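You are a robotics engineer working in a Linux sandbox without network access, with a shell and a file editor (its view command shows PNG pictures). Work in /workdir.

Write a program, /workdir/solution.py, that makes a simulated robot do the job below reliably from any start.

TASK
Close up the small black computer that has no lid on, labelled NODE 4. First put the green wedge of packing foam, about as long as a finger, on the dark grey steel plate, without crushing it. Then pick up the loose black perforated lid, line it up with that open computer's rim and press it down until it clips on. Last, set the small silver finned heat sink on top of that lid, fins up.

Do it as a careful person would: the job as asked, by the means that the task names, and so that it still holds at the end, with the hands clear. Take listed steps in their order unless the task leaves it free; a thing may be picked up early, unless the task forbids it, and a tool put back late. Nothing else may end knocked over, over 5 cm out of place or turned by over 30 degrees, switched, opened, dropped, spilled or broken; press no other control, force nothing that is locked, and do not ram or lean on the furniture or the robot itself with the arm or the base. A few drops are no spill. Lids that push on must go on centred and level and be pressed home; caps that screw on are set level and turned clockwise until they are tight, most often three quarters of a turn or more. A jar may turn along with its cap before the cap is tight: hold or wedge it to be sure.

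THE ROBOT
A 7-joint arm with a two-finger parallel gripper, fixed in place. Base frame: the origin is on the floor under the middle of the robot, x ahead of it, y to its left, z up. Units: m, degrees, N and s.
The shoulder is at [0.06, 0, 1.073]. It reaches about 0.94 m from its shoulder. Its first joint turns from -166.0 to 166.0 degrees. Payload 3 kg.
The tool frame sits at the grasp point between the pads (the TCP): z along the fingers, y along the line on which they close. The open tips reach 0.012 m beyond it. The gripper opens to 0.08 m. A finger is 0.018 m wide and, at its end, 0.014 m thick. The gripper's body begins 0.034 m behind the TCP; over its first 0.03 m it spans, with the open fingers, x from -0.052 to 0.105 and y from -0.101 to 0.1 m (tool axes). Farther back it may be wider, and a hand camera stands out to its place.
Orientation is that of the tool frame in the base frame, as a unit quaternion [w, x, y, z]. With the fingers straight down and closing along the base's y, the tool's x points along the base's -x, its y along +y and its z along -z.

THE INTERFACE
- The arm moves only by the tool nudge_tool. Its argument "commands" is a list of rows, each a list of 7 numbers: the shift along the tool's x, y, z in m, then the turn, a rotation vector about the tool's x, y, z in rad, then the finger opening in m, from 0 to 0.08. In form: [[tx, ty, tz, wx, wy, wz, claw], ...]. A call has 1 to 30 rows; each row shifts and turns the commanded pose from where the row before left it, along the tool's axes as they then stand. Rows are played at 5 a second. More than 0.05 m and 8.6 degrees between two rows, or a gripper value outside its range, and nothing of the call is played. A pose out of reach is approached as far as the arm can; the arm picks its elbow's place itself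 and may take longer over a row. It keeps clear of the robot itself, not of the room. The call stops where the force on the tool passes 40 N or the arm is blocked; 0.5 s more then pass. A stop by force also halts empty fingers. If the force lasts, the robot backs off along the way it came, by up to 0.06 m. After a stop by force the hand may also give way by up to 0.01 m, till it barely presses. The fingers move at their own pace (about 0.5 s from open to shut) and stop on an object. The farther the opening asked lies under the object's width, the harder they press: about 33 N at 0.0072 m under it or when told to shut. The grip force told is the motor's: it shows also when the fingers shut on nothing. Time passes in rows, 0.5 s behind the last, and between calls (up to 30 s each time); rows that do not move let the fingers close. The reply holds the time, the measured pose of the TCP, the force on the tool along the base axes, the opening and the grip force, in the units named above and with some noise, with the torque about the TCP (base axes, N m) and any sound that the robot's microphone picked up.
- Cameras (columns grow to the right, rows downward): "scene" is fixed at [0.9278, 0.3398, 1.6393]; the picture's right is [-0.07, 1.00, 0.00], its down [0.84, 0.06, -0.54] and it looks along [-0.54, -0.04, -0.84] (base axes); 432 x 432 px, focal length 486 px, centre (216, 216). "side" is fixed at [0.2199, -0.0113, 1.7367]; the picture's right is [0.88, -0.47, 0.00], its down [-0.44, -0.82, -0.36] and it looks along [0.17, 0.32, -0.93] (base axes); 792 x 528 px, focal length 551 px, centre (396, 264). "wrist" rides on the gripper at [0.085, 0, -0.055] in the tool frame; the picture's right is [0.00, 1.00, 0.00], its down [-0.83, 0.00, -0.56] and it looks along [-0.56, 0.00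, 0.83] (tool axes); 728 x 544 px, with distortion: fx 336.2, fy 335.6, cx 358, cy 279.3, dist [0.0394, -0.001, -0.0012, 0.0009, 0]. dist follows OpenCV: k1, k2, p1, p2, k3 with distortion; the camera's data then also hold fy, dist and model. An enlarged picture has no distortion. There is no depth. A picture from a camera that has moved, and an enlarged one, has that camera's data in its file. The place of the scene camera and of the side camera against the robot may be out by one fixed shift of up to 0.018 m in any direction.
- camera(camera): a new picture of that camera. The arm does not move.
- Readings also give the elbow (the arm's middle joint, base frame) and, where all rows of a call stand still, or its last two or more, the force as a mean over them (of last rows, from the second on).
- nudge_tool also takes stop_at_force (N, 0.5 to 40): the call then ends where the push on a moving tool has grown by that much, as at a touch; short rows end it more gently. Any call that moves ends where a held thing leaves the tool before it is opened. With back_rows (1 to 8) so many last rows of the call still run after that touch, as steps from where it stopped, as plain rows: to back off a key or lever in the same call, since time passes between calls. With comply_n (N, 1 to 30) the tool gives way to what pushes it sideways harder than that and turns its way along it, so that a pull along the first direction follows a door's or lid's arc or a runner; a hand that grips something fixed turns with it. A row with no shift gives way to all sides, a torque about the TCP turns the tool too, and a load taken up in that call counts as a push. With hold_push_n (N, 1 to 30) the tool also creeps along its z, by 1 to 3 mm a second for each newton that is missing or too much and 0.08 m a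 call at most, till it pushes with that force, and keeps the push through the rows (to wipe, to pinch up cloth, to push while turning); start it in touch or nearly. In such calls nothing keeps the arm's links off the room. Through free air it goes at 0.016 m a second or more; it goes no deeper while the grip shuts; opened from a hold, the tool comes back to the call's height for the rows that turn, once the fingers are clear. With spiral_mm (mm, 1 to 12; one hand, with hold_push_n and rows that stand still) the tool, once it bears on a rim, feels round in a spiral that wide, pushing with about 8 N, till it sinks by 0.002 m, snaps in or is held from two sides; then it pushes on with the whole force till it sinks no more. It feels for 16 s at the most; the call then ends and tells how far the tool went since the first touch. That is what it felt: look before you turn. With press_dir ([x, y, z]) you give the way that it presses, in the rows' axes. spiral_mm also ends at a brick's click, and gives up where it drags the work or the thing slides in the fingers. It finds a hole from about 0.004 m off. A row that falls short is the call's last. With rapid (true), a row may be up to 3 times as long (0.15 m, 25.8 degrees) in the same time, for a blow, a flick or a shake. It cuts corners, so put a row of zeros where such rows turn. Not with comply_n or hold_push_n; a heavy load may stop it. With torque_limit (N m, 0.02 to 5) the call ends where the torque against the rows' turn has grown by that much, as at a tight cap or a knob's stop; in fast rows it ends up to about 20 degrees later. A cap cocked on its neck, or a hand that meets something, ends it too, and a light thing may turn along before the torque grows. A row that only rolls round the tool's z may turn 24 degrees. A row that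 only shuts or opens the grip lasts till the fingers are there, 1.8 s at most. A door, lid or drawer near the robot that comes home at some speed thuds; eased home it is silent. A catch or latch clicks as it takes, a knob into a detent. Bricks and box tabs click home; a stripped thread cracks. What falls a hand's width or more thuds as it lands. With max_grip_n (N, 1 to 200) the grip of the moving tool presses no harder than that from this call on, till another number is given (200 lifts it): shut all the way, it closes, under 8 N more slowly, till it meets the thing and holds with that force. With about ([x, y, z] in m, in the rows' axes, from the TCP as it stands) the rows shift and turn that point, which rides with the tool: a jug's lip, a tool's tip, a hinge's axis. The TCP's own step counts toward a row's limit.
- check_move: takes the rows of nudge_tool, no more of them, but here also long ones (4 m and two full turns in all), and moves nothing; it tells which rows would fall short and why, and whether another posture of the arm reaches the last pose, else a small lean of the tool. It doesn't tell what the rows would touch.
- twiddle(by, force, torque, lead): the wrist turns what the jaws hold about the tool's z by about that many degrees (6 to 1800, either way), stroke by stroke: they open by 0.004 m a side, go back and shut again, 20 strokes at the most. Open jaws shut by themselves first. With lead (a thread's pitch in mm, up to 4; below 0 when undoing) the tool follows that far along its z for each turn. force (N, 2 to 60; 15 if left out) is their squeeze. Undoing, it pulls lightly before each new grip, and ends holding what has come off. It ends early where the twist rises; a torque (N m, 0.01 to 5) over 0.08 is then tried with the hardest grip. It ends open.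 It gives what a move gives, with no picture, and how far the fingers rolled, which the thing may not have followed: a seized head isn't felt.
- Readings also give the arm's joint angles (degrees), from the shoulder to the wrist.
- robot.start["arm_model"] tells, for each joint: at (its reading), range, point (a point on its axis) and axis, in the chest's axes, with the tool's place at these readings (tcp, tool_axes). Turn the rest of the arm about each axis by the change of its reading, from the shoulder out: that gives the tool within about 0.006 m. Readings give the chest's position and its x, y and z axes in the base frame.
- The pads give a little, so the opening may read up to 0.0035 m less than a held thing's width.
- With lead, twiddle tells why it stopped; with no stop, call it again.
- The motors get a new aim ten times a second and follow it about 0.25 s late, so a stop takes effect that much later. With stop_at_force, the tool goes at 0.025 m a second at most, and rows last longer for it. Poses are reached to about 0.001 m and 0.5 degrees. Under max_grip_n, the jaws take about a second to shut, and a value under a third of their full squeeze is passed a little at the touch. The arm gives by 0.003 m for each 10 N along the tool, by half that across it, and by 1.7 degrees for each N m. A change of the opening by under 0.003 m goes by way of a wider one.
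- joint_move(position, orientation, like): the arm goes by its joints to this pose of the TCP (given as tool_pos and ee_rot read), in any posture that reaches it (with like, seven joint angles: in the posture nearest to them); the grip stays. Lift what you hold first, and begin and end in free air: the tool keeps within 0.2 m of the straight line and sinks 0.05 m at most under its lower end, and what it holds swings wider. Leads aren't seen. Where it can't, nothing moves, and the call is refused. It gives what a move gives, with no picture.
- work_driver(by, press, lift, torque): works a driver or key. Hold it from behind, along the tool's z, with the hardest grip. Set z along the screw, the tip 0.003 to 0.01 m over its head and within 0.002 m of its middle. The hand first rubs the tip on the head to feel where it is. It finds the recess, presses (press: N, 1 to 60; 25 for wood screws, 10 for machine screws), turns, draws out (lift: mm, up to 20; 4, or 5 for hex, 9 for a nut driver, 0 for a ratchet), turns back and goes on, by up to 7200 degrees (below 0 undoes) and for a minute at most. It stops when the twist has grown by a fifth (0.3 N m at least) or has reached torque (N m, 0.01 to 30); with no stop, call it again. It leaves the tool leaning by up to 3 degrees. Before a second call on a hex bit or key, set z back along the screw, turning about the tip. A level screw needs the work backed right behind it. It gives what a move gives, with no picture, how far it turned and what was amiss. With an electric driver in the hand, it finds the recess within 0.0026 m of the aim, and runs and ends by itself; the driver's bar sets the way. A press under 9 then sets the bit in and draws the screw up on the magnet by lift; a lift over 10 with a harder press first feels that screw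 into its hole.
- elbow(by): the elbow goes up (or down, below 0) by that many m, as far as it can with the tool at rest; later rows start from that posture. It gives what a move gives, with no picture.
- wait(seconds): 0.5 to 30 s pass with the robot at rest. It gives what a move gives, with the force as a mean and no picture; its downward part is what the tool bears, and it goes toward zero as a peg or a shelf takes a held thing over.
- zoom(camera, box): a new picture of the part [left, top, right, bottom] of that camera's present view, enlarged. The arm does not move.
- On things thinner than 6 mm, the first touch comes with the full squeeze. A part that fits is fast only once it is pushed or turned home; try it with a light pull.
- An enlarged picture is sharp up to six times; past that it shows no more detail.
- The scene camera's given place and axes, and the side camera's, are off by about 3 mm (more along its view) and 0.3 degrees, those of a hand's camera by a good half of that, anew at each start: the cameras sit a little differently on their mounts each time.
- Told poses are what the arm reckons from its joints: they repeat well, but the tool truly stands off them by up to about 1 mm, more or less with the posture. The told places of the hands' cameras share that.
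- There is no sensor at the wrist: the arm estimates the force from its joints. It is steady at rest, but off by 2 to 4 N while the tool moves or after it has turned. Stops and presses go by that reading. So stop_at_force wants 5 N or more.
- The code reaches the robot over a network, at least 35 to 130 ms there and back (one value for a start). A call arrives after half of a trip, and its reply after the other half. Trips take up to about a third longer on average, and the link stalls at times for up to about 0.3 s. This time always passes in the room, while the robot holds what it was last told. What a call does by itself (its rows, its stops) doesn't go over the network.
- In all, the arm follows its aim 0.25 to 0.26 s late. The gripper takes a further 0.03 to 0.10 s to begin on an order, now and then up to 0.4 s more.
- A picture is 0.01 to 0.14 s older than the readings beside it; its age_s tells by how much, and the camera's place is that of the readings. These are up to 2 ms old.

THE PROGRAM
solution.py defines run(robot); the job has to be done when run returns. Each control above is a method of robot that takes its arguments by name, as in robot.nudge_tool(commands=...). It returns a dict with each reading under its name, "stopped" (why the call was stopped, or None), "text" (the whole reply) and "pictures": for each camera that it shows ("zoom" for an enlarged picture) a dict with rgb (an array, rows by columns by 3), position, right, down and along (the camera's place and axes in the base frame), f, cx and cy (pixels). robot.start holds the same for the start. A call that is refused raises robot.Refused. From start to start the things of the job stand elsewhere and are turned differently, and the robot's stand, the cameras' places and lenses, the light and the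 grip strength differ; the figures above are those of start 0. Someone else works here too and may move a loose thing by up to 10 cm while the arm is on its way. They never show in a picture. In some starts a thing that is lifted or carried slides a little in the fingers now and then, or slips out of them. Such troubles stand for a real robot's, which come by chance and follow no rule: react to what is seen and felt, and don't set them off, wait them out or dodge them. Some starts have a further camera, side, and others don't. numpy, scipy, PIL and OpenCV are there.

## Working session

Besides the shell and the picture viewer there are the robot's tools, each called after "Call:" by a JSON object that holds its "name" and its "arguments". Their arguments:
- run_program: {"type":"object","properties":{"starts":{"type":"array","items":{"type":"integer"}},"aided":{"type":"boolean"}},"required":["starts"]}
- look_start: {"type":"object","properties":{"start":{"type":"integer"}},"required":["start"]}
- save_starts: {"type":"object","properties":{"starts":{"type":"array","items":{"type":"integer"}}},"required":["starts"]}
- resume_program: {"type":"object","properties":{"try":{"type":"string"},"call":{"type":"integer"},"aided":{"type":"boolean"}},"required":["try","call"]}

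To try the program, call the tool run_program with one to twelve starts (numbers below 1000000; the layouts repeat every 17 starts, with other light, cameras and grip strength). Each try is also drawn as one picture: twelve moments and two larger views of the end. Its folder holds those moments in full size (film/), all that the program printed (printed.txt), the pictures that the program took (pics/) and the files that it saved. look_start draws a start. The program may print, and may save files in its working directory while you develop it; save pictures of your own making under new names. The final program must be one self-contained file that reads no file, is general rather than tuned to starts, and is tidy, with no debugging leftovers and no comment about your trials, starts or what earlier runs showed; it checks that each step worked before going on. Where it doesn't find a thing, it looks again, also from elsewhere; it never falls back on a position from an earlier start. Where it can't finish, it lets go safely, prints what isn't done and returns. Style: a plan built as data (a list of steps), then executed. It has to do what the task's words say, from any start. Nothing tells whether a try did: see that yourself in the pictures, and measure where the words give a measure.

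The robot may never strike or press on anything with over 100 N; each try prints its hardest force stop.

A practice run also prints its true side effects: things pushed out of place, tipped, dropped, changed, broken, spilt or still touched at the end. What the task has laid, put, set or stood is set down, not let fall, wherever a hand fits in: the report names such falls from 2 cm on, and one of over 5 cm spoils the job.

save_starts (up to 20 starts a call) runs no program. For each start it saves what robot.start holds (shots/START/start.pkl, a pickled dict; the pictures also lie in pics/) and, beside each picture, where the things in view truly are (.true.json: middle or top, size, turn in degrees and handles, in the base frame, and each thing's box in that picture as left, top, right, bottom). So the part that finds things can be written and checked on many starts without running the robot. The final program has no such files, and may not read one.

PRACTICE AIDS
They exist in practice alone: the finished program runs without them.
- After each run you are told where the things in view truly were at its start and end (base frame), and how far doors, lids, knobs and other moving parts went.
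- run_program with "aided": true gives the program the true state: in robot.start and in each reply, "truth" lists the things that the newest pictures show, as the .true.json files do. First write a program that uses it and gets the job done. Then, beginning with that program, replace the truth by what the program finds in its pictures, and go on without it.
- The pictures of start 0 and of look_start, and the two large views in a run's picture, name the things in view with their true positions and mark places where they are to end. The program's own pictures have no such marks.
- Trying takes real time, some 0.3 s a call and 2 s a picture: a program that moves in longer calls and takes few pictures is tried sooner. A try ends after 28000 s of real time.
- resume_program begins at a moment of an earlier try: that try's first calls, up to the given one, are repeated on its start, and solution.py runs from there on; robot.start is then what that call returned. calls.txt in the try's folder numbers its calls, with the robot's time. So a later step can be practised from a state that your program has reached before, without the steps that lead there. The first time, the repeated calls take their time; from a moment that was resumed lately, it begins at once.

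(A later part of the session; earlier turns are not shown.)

```bash
cd /workdir && ls . dev runs && cat dev/util.py dev/core.py dev/lib0.py
```

```text
.:
dev
mont.py
pics
runs
shots
solution.py
start0
tab.py

dev:
aided1.py
aided2.py
cal.pkl
core.py
fit_models.py
lib0.py
show.py
t1.py
t2.py
t3.py
util.py

runs:
002_start0
003_start0
004_start0
005_start1
005_start2
005_start3
005_start4
005_start5
005_start7
005_start8
005_start9
006_start10
006_start11
006_start12
006_start13
006_start14
006_start15
006_start16
006_start17
006_start18
006_start5
006_start6
006_start8
007_start0
import json, numpy as np, cv2
from PIL import Image
def load(f):
    f=f.replace('.png','')
    d=json.load(open(f+'.json'))
    for k in ('position','right','down','along','dist'):
        if k in d: d[k]=np.array(d[k],float)
    d['rgb']=np.array(Image.open(f+'.png').convert('RGB'))
    return d
def ray(p,u,v):
    d=p['along']+p['right']*(u-p['cx'])/p['f']+p['down']*(v-p['cy'])/p.get('fy',p['f'])
    return d/np.linalg.norm(d)
def tri(obs):
    A=np.zeros((3,3));b=np.zeros(3)
    for p,u,v in obs:
        d=ray(p,u,v);M=np.eye(3)-np.outer(d,d);A+=M;b+=M@p['position']
    x=np.linalg.solve(A,b)
    return x,[np.linalg.norm(np.cross(x-p['position'],ray(p,u,v)))*1000 for p,u,v in obs]
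import glob,os
from scipy.spatial.transform import Rotation as Rot
def quat_R(q): return Rot.from_quat([q[1],q[2],q[3],q[0]]).as_matrix()
def run_pics(d):
    P=json.load(open(d+'/pics.json'))
    F=[f for f in sorted(glob.glob(d+'/pics/*.png')) if not os.path.basename(f).startswith('000')]
    assert len(P)==len(F),(d,len(P),len(F))
    for p,f in zip(P,F): p['file']=f
    return P
import pickle
def shots():
    for s in sorted(int(os.path.basename(x)) for x in glob.glob('/workdir/shots/*')):
        d=pickle.load(open(f'/workdir/shots/{s}/start.pkl','rb')); T={}; seen={}
        al=[]
        for c in d['pictures']:
            th=json.load(open(f'/workdir/shots/{s}/pics/000_{c}.true.json'))['things']; al+=th; seen[c]={t['name'] for t in th if 'box' in t}
        W=[t for t in al if t['name']=='foam wedge'][0]
        for k,n in dict(W='foam wedge',L='black computer lid',C='studded computer',H='heat sink',P='steel plate').items():
            c=[t for t in al if t['name']==n]
            if k=='L': c=[t for t in c if t['centre'][2]<0.8]
            t=min(c,key=lambda t:np.linalg.norm(np.array(t['centre'])-W['centre'])); T[k]=np.array([*t['centre'],t['yaw'],t['tilt']])
        yield s,d,T,seen
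import numpy as np, cv2
from scipy.optimize import least_squares
from scipy.spatial.transform import Rotation as Rot
def Rz(d): return Rot.from_euler('z',d,degrees=True).as_matrix()
def project(pic,P,origin=None,axes=None):
    origin=pic['position'] if origin is None else origin
    axes=np.array([pic['right'],pic['down'],pic['along']]) if axes is None else axes
    c=(P-origin)@axes.T
    x,y=c[...,0]/c[...,2],c[...,1]/c[...,2]
    k1,k2,p1,p2,k3=pic.get('dist',np.zeros(5))
    r2=x*x+y*y; g=1+r2*(k1+r2*(k2+r2*k3))
    x,y=x*g+2*p1*x*y+p2*(r2+2*x*x),y*g+p1*(r2+2*y*y)+2*p2*x*y
    return np.stack([pic['cx']+pic['f']*x-0.5,pic['cy']+pic.get('fy',pic['f'])*y-0.5],-1)
def samp(img,uv):
    uv=uv.astype(np.float32)
    return cv2.remap(img,uv[...,0],uv[...,1],cv2.INTER_LINEAR,borderMode=cv2.BORDER_CONSTANT,borderValue=float('nan'))
def edges(img,uv,n,reach):
    t=np.arange(-reach-1.5,reach+1.51,0.5)
    prof=samp(img,uv[:,None]+t[None,:,None]*n[:,None])
    a,b=prof[:,:-4],prof[:,4:]
    g=np.nan_to_num((b-a)/(a+b+20)); gl=np.nan_to_num(b-a)
    k=g[:,1:-1].argmax(1)+1; i=np.arange(len(uv))
    tt=t[2:-2]
    w=np.clip(gl,0,None)**2*(np.abs(np.arange(len(tt))[None]-k[:,None])<=4)
    off=(w*tt).sum(1)/(w.sum(1)+1e-9)
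    return uv+off[:,None]*n,g[i,k]
def rrect(L,W,r,ns=(22,16,3)):
    P=[];N=[]
    for q,(sx,sy) in enumerate(((1,1),(-1,1),(-1,-1),(1,-1))):
        for k in range(ns[2]):
            a=np.pi/2*(q+(k+0.5)/ns[2]); n=np.array([np.cos(a),np.sin(a)])
            P.append(np.array([sx*(L/2-r),sy*(W/2-r)])+r*n);N.append(n)
    for s in (1,-1):
        for t in np.linspace(-1,1,ns[0]): P.append([t*(L/2-0.006),s*W/2]);N.append([0,s])
        for t in np.linspace(-1,1,ns[1]): P.append([s*L/2,t*(W/2-0.006)]);N.append([s,0])
    z=np.zeros((len(P),1))
    return np.hstack([P,z]),np.hstack([N,z])
def finger_mask(pic,p,R,w,origin=None):
    m=np.zeros(pic['rgb'].shape[:2],np.uint8)
    for s in (1,-1):
        V=[[x*hx,s*(w/2+y),z] for x in (1,-1) for hx,ys,z in ((0.0105,(-0.001,0.015),0.0135),(0.012,(-0.001,0.03),-0.036)) for y in ys]
        cv2.fillConvexPoly(m,cv2.convexHull(project(pic,p+np.array(V)@R.T,origin).astype(np.int32)),1)
    return m>0
import time, pickle
import numpy as np, cv2
from scipy.spatial.transform import Rotation as Rot
def quat_R(q): return Rot.from_quat([q[1],q[2],q[3],q[0]]).as_matrix()
def down(yaw, pitch=0.0):
    """fingers down; hand faces azimuth yaw (deg); pitch>0 swings the fingers forward"""
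    return Rot.from_euler('z',yaw,degrees=True).as_matrix()@Rot.from_euler('y',-pitch,degrees=True).as_matrix()@np.diag([-1.,1,-1])
class Arm:
    def __init__(s,robot):
        s.r=robot; s.last=robot.start; s.claw=0.08
    @property
    def p(s): return np.array(s.last['tool_pos'])
    @property
    def R(s): return quat_R(s.last['ee_rot'])
    def rows(s,p,R,step=0.04,turn=7.5,claw=None):
        p0,R0=s.p,s.R
        rv=Rot.from_matrix(R0.T@R).as_rotvec()
        n=int(max(1,np.ceil(np.linalg.norm(p-p0)/step),np.ceil(np.degrees(np.linalg.norm(rv))/turn)))
        out=[]
        for i in range(n):
            Ri=R0@Rot.from_rotvec(rv*i/n).as_matrix()
            out.append([*map(float,Ri.T@(p-p0)/n),*map(float,rv/n),s.claw])
        return out
    def go(s,p,R=None,step=0.04,**k):
        R=s.R if R is None else R
        rows=s.rows(np.array(p,float),R,step)
        for i in range(0,len(rows),30):
            s.last=s.r.nudge_tool(commands=rows[i:i+30],**k)
            if s.last['stopped']: break
        print('go',np.round(p,4),'->',s.p,'roterr',np.round(np.degrees(Rot.from_matrix(s.R.T@R).as_rotvec()),2),s.last['stopped'],s.last['wrist_force'],s.last['width'],s.last['clock'])
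        return s.last
    def grip(s,w,n=1,**k):
        s.claw=w
        s.last=s.r.nudge_tool(commands=[[0,0,0,0,0,0,w]]*n,**k)
        print('grip',w,s.last['text'])
        return s.last
def proj(pic,P):
    d=np.asarray(P)-pic['position']
    x,y,z=d@pic['right'],d@pic['down'],d@pic['along']
    return pic['cx']+pic['f']*x/z,pic['cy']+pic.get('fy',pic['f'])*y/z
```

```bash
cd /workdir && cat dev/aided2.py && cat dev/t2.py dev/show.py mont.py && nproc && free -g
```

```text
import time, pickle
import numpy as np, cv2
from scipy.spatial.transform import Rotation as Rot
def quat_R(q): return Rot.from_quat([q[1],q[2],q[3],q[0]]).as_matrix()
def down(yaw, pitch=0.0):
    """fingers down; hand faces azimuth yaw (deg); pitch>0 swings the fingers forward"""
    return Rot.from_euler('z',yaw,degrees=True).as_matrix()@Rot.from_euler('y',-pitch,degrees=True).as_matrix()@np.diag([-1.,1,-1])
class Arm:
    def __init__(s,robot):
        s.r=robot; s.last=robot.start; s.claw=0.08
    @property
    def p(s): return np.array(s.last['tool_pos'])
    @property
    def R(s): return quat_R(s.last['ee_rot'])
    def rows(s,p,R,step=0.04,turn=7.5,claw=None):
        p0,R0=s.p,s.R
        rv=Rot.from_matrix(R0.T@R).as_rotvec()
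        n=int(max(1,np.ceil(np.linalg.norm(p-p0)/step),np.ceil(np.degrees(np.linalg.norm(rv))/turn)))
        out=[]
        for i in range(n):
            Ri=R0@Rot.from_rotvec(rv*i/n).as_matrix()
            out.append([*map(float,Ri.T@(p-p0)/n),*map(float,rv/n),s.claw])
        return out
    def go(s,p,R=None,step=0.04,**k):
        R=s.R if R is None else R
        rows=s.rows(np.array(p,float),R,step)
        for i in range(0,len(rows),30):
            s.last=s.r.nudge_tool(commands=rows[i:i+30],**k)
            if s.last['stopped']: break
        s.note('go',p)
        return s.last
    def grip(s,w,n=1,**k):
        s.claw=w
        s.last=s.r.nudge_tool(commands=[[0,0,0,0,0,0,w]]*n,**k)
        s.note('grip',None)
        return s.last
def proj(pic,P):
    d=np.asarray(P)-pic['position']
    x,y,z=d@pic['right'],d@pic['down'],d@pic['along']
    return pic['cx']+pic['f']*x/z,pic['cy']+pic.get('fy',pic['f'])*y/z
import json
N={'W':'foam wedge','L':'black computer lid','C':'studded computer','H':'heat sink','P':'steel plate'}
class Lost(Exception): pass
def run(robot):
    a=Arm(robot)
    S={}; LOG=open('log.txt','w'); PICS=[]
    def log(*x): print(*x,file=LOG,flush=True)
    def upd(r):
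        ch=[]
        for k in 'WCLHP':
            c=[t for t in r['truth'] if t['name']==N[k]]
            if k=='L': c=[t for t in c if not (abs(t['centre'][2]-0.831)<0.002 and 0.15<np.linalg.norm(np.array(t['centre'][:2])-S['C'][:2])<0.22)]
            if k=='C': c=[t for t in c if np.linalg.norm(np.array(t['centre'][:2])-S.get('C',S['W'])[:2])<0.13]
            if not c: continue
            t=c[0]; v=np.array([*t['centre'],t['yaw'],t['tilt']])
            if k not in S or np.abs(v-S[k]).max()>1e-4: ch.append(f"{k}={v.tolist()}")
            if k in S and k!=a.held and np.linalg.norm(v[:3]-S[k][:3])>0.008: print('MOVED',k,r.get('clock'),(v-S[k]).round(3))
            S[k]=v
        return ch
    def note(what,p):
        r=a.last
        ex=[l[:90] for l in r['text'].split('\n') if l.split(':')[0] not in ('clock','tool_pos','ee_rot','wrist_force','ft_torque','width','gripper_force','joint angles','elbow','chest position','chest axes','mean force',"joints allow a turn about the tool's z of")]
        log(r['clock'],what,r['tool_pos'],'w',r['width'],r['gripper_force'],'q',[round(x) for x in r['joint angles']],ex,*upd(r))
        if a.held and a.claw==0 and r['width']<0.004: raise Lost
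    a.note=note; a.held=None
    def keep(tag,r):
        log('snap',tag,*upd(r))
        PICS.append(dict(tag=tag,p=a.last['tool_pos'],q=a.last['ee_rot'],w=a.last['width'],S={k:v.tolist() for k,v in S.items()})); json.dump(PICS,open('pics.json','w'))
    def snap(tag): keep(tag,robot.camera(camera='wrist'))
    keep('scene',robot.camera(camera='scene')); log(list(robot.start['pictures']))
    u,v=proj(robot.start['pictures']['scene'],S['H'][:3]); u,v=np.clip([u,v],36,395)
    keep('sinkzoom',robot.zoom(camera='scene',box=[int(u-36),int(v-36),int(u+36),int(v+36)]))
    def az(p): return np.degrees(np.arctan2(p[1],p[0]-0.06))
    def near(y,ref,sym): return ref+((y-ref+sym/2)%sym-sym/2)
    def travel(p,yaw,R=None):
        R=down(yaw) if R is None else R
        if not a.held and abs(a.last['joint angles'][0]-az(a.p))>35 and np.linalg.norm(p-a.p)>0.12:
            a.go(a.p+[0,0,0.05])
            x,y,z,w=Rot.from_matrix(R).as_quat()
            try:
                a.last=robot.joint_move(position=list(map(float,p+[0,0,0.05])),orientation=[float(w),float(x),float(y),float(z)],like=[float(az(p)),20,0,110,0,50,float(az(p)-yaw)]); note('jm',0)
            except robot.Refused as e: log('refused',e)
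        a.go(p,R,step=0.035)
    def wpose():
        w=S['W']; y=w[3]+214
        c,s=np.cos(np.radians(w[3]+91)),np.sin(np.radians(w[3]+91))
        return np.array([w[0]-0.002*c+0.010*s,w[1]-0.002*s-0.010*c,w[2]+0.0085]),y
    def wedge():
        a.claw=0.05
        for h in (0.07,0.025):
            p,y=wpose(); y=near(y,az(p)+45,180)
            travel(p+[0,0,h],y); snap('W')
        p,_=wpose()
        a.go(p,down(y),stop_at_force=7); a.held='W'; a.grip(0,max_grip_n=4)
        a.go([p[0],p[1],0.875],step=0.015); snap('Wheld')
        P=S['P']; y=az(P)+45
        travel(np.array([P[0],P[1],0.87]),y); snap('P')
        P=S['P']; a.go([P[0],P[1],0.8055],down(y),stop_at_force=7); a.grip(0.05); a.go(a.p+[0,0,0.08]); a.held=None; snap('Wplate')
    def lid():
        a.claw=0.08
        for h in (0.08,0.025):
            L=S['L']; y=near(L[3],az(L)+45,180)
            travel(np.array([L[0],L[1],0.792+h]),y); snap('L')
        L=S['L']; a.go([L[0],L[1],0.785],down(y),stop_at_force=6); a.held='L'; a.grip(0,max_grip_n=40)
        a.go(a.p+[0,0,0.07],step=0.015); snap('Lheld')
        C=S['C']; y=near(C[3],az(C)+45,180)
        travel(np.array([C[0],C[1],0.862]),y); snap('LC')
        for i in range(2):
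            d=S['C'][:2]-S['L'][:2]
            a.go([*(a.p[:2]+d),0.85],down(near(S['C'][3],y,180)))
        a.last=robot.nudge_tool(commands=[[0,0,0.002,0,0,0,0]]*8,stop_at_force=6); note('touch',0)
        a.last=robot.nudge_tool(commands=[[0,0,0,0,0,0,0]]*6,hold_push_n=24); note('press',0)
        a.last=robot.nudge_tool(commands=[[0,0,0,0,0,0,0]]*6,hold_push_n=2); note('unload',0)
        a.grip(0.08); a.go(a.p+[0,0,0.06]); a.held=None; snap('closed')
    def sink():
        a.claw=0.06
        for h in (0.08,0.025):
            H=S['H']; y=near(H[3],az(H)+30,90)
            r=np.hypot(H[0]-0.06,H[1]); lean=max(0,(r-0.795)/0.207)
            R=Rot.from_rotvec(lean*np.array([H[1],0.06-H[0],0])/r).as_matrix()@down(y)
            travel(np.array([H[0],H[1],0.794+h]),y,R); snap('H')
        H=S['H']; a.go([H[0],H[1],0.794],R,stop_at_force=7); a.held='H'; a.grip(0,max_grip_n=25)
        a.go(a.p+[0,0,0.07],step=0.015); snap('Hheld')
        C=S['C']; y=near(C[3],az(C)+45,180)
        travel(np.array([C[0],C[1],0.865]),y); snap('HC')
        a.go([C[0],C[1],0.84],down(y),stop_at_force=6); a.grip(0.06); a.go(a.p+[0,0,0.07]); a.held=None; snap('end')
    for k,f in (('W',wedge),('L',lid),('H',sink)):
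        for t in range(3):
            try: f(); break
            except Lost:
                p=a.p; c=a.last['clock']; a.claw=0.08; a.go([p[0],p[1],0.93]); snap('lost'+k); a.held=None
                print('LOST',k,c,p,S[k],'C',S['C'][:2])
                if S[k][4]>3 or S[k][2]>0.8: break
        if k=='L' and S['L'][2]<0.828: break
    p=a.p; d=p-[0.06,0,0]; d[2]=0; d/=np.linalg.norm(d)
    a.go([p[0],p[1],1.0]); a.go(np.array([0.06,0,1.1])+d*0.45,down(az(p)+120,30)); snap('park')
from util import *; from core import *
import pickle
np.set_printoptions(precision=2,suppress=True,linewidth=200)
CAL,SEG=pickle.load(open('cal.pkl','rb'))
CA=np.array([[0,1,0],[-0.82689,0,-0.56236],[-0.56236,0,0.8269]])
def get(d,tags):
    out=[]
    for p in run_pics(d):
        if p['tag'] not in tags: continue
        pic=load(p['file']); A=np.array([pic[k] for k in('right','down','along')]); R=Rot.from_matrix(A.T@CA).as_matrix(); c=CAL[d]
        pic['position']=pic['position']+R@c[:3]; pic['right'],pic['down'],pic['along']=A@R@Rot.from_rotvec(c[3:6]).as_matrix().T@R.T
        p['pic']=pic;p['R']=R; out.append(p)
    return out
if __name__=='__main__':
  tiles=[]
  for z in (0.803,0.785):
    acc=[]
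    for d in CAL:
        p=get(d,('Wplate',))[-1]; W=p['S']['W']
        gx,gy=np.meshgrid((np.arange(900)-450)*1e-4,-(np.arange(440)-220)*1e-4)
        Q=np.stack([gx,gy,0*gx],-1)@Rz(W[3]+214).T+[W[0],W[1],z]+Rz(W[3]+214)@[-0.004,0.007,0]
        acc.append(samp(p['pic']['rgb'].astype(np.float32),project(p['pic'],Q)))
    for im in (np.nanmean(acc,0),acc[1]):
        im=np.nan_to_num(im).astype(np.uint8).copy(); im[20::100,::4]=(255,0,0); im[::4,50::100]=(255,0,0); tiles.append(im)
  Image.fromarray(np.vstack([np.hstack(tiles[:2]),np.hstack(tiles[2:])])).save('../pics/a.png')
  # case
  for d in CAL:
    P=[p for p in get(d,('W','Wheld'))][:3]
    Cc=P[0]['S']['C']
    def pts(x,p):
        Q,N=rrect(0.094+x[4],0.067+x[5],0.0032); R=Rz(Cc[3]+x[2]*1000)
        Q=Q@R.T+[Cc[0]+x[0],Cc[1]+x[1],0.805+x[3]]; N=N@R.T
        Q[:,2]+=np.where(((p['pic']['position']-Q)*N).sum(1)>0,0,0.0235+x[6]); return Q,N
    x=np.zeros(7)
    for reach in (8,4,3):
        obs=[]
        for p in P:
            Q,N=pts(x,p); pic=p['pic']; uv=project(pic,Q); t=project(pic,Q+np.cross(N,[0,0,1])*1e-4)-uv; n=np.stack([t[:,1],-t[:,0]],1); n/=np.linalg.norm(n,axis=1,keepdims=True)
            n*=np.sign(((project(pic,Q+N*1e-4)-uv)*n).sum(1))[:,None]
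            img=cv2.GaussianBlur(pic['rgb'].astype(np.float32)@np.float32([.5,.4,.1]),(0,0),0.7); img[finger_mask(pic,np.array(p['p']),p['R'],p['w'])]=np.nan
            e,s=edges(img,uv,n,reach); obs.append((p,e,n,s>0.1))
        f=lambda x:np.concatenate([((project(p['pic'],pts(x,p)[0])-e)*n).sum(1)[ok] for p,e,n,ok in obs]+[x[4:6]/0.0005])
        r=least_squares(f,x,loss='cauchy',f_scale=reach/6,x_scale=1e-3); x=r.x
    print(d[-8:],x*1000,np.median(np.abs(r.fun)).round(2),len(r.fun))
import sys; sys.path.insert(0,'/workdir'); sys.path.insert(0,'/workdir/dev')
from util import *; from mont import mont
F=[]
for a in sys.argv[4:]:
    s,t,i=a.split(':'); F.append([p for p in run_pics('runs/006_start'+s) if p['tag']==t][int(i)]['file'])
mont(sys.argv[1],F,int(sys.argv[2]),int(sys.argv[3]))
import sys
from PIL import Image, ImageDraw
def mont(out,files,n=2,w=728,label=True):
    ims=[Image.open(f).convert('RGB') for f in files]
    ims=[im.resize((w,int(im.height*w/im.width)),Image.LANCZOS) for im in ims]
    h=max(i.height for i in ims)
    M=Image.new('RGB',(w*n,h*((len(ims)+n-1)//n)))
    for i,im in enumerate(ims):
        if label: ImageDraw.Draw(im).text((3,3),files[i].replace('runs/','').replace('pics/',''),fill=(0,255,255))
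        M.paste(im,((i%n)*w,(i//n)*h))
    M.save(out)
if __name__=='__main__':
    mont(sys.argv[1],sys.argv[4:],int(sys.argv[2]),int(sys.argv[3]))
2
               total        used        free      shared  buff/cache   available
Mem:               3           0           3           0           0           3
Swap:              0           0           0
```

View /workdir/start0/pics/000_scene.png

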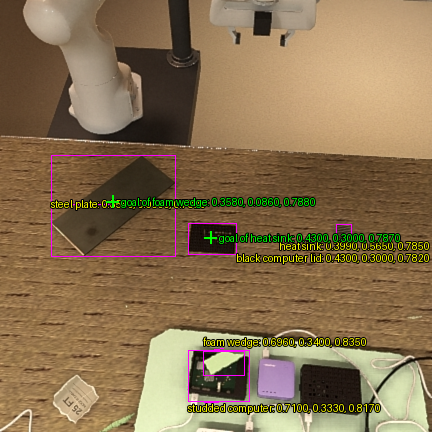

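```bash
cd /workdir && python3 mont.py pics/a.png 6 324 $(for i in $(seq 17 34); do echo shots/$i/pics/000_scene.png; done) && python3 dev/show.py pics/b.png 3 640 10:W:0 10:W:1 10:Wheld:0 10:L:0 10:Lheld:0 10:LC:0 10:H:0 10:HC:0 10:end:0
```

```text
(no output)
```

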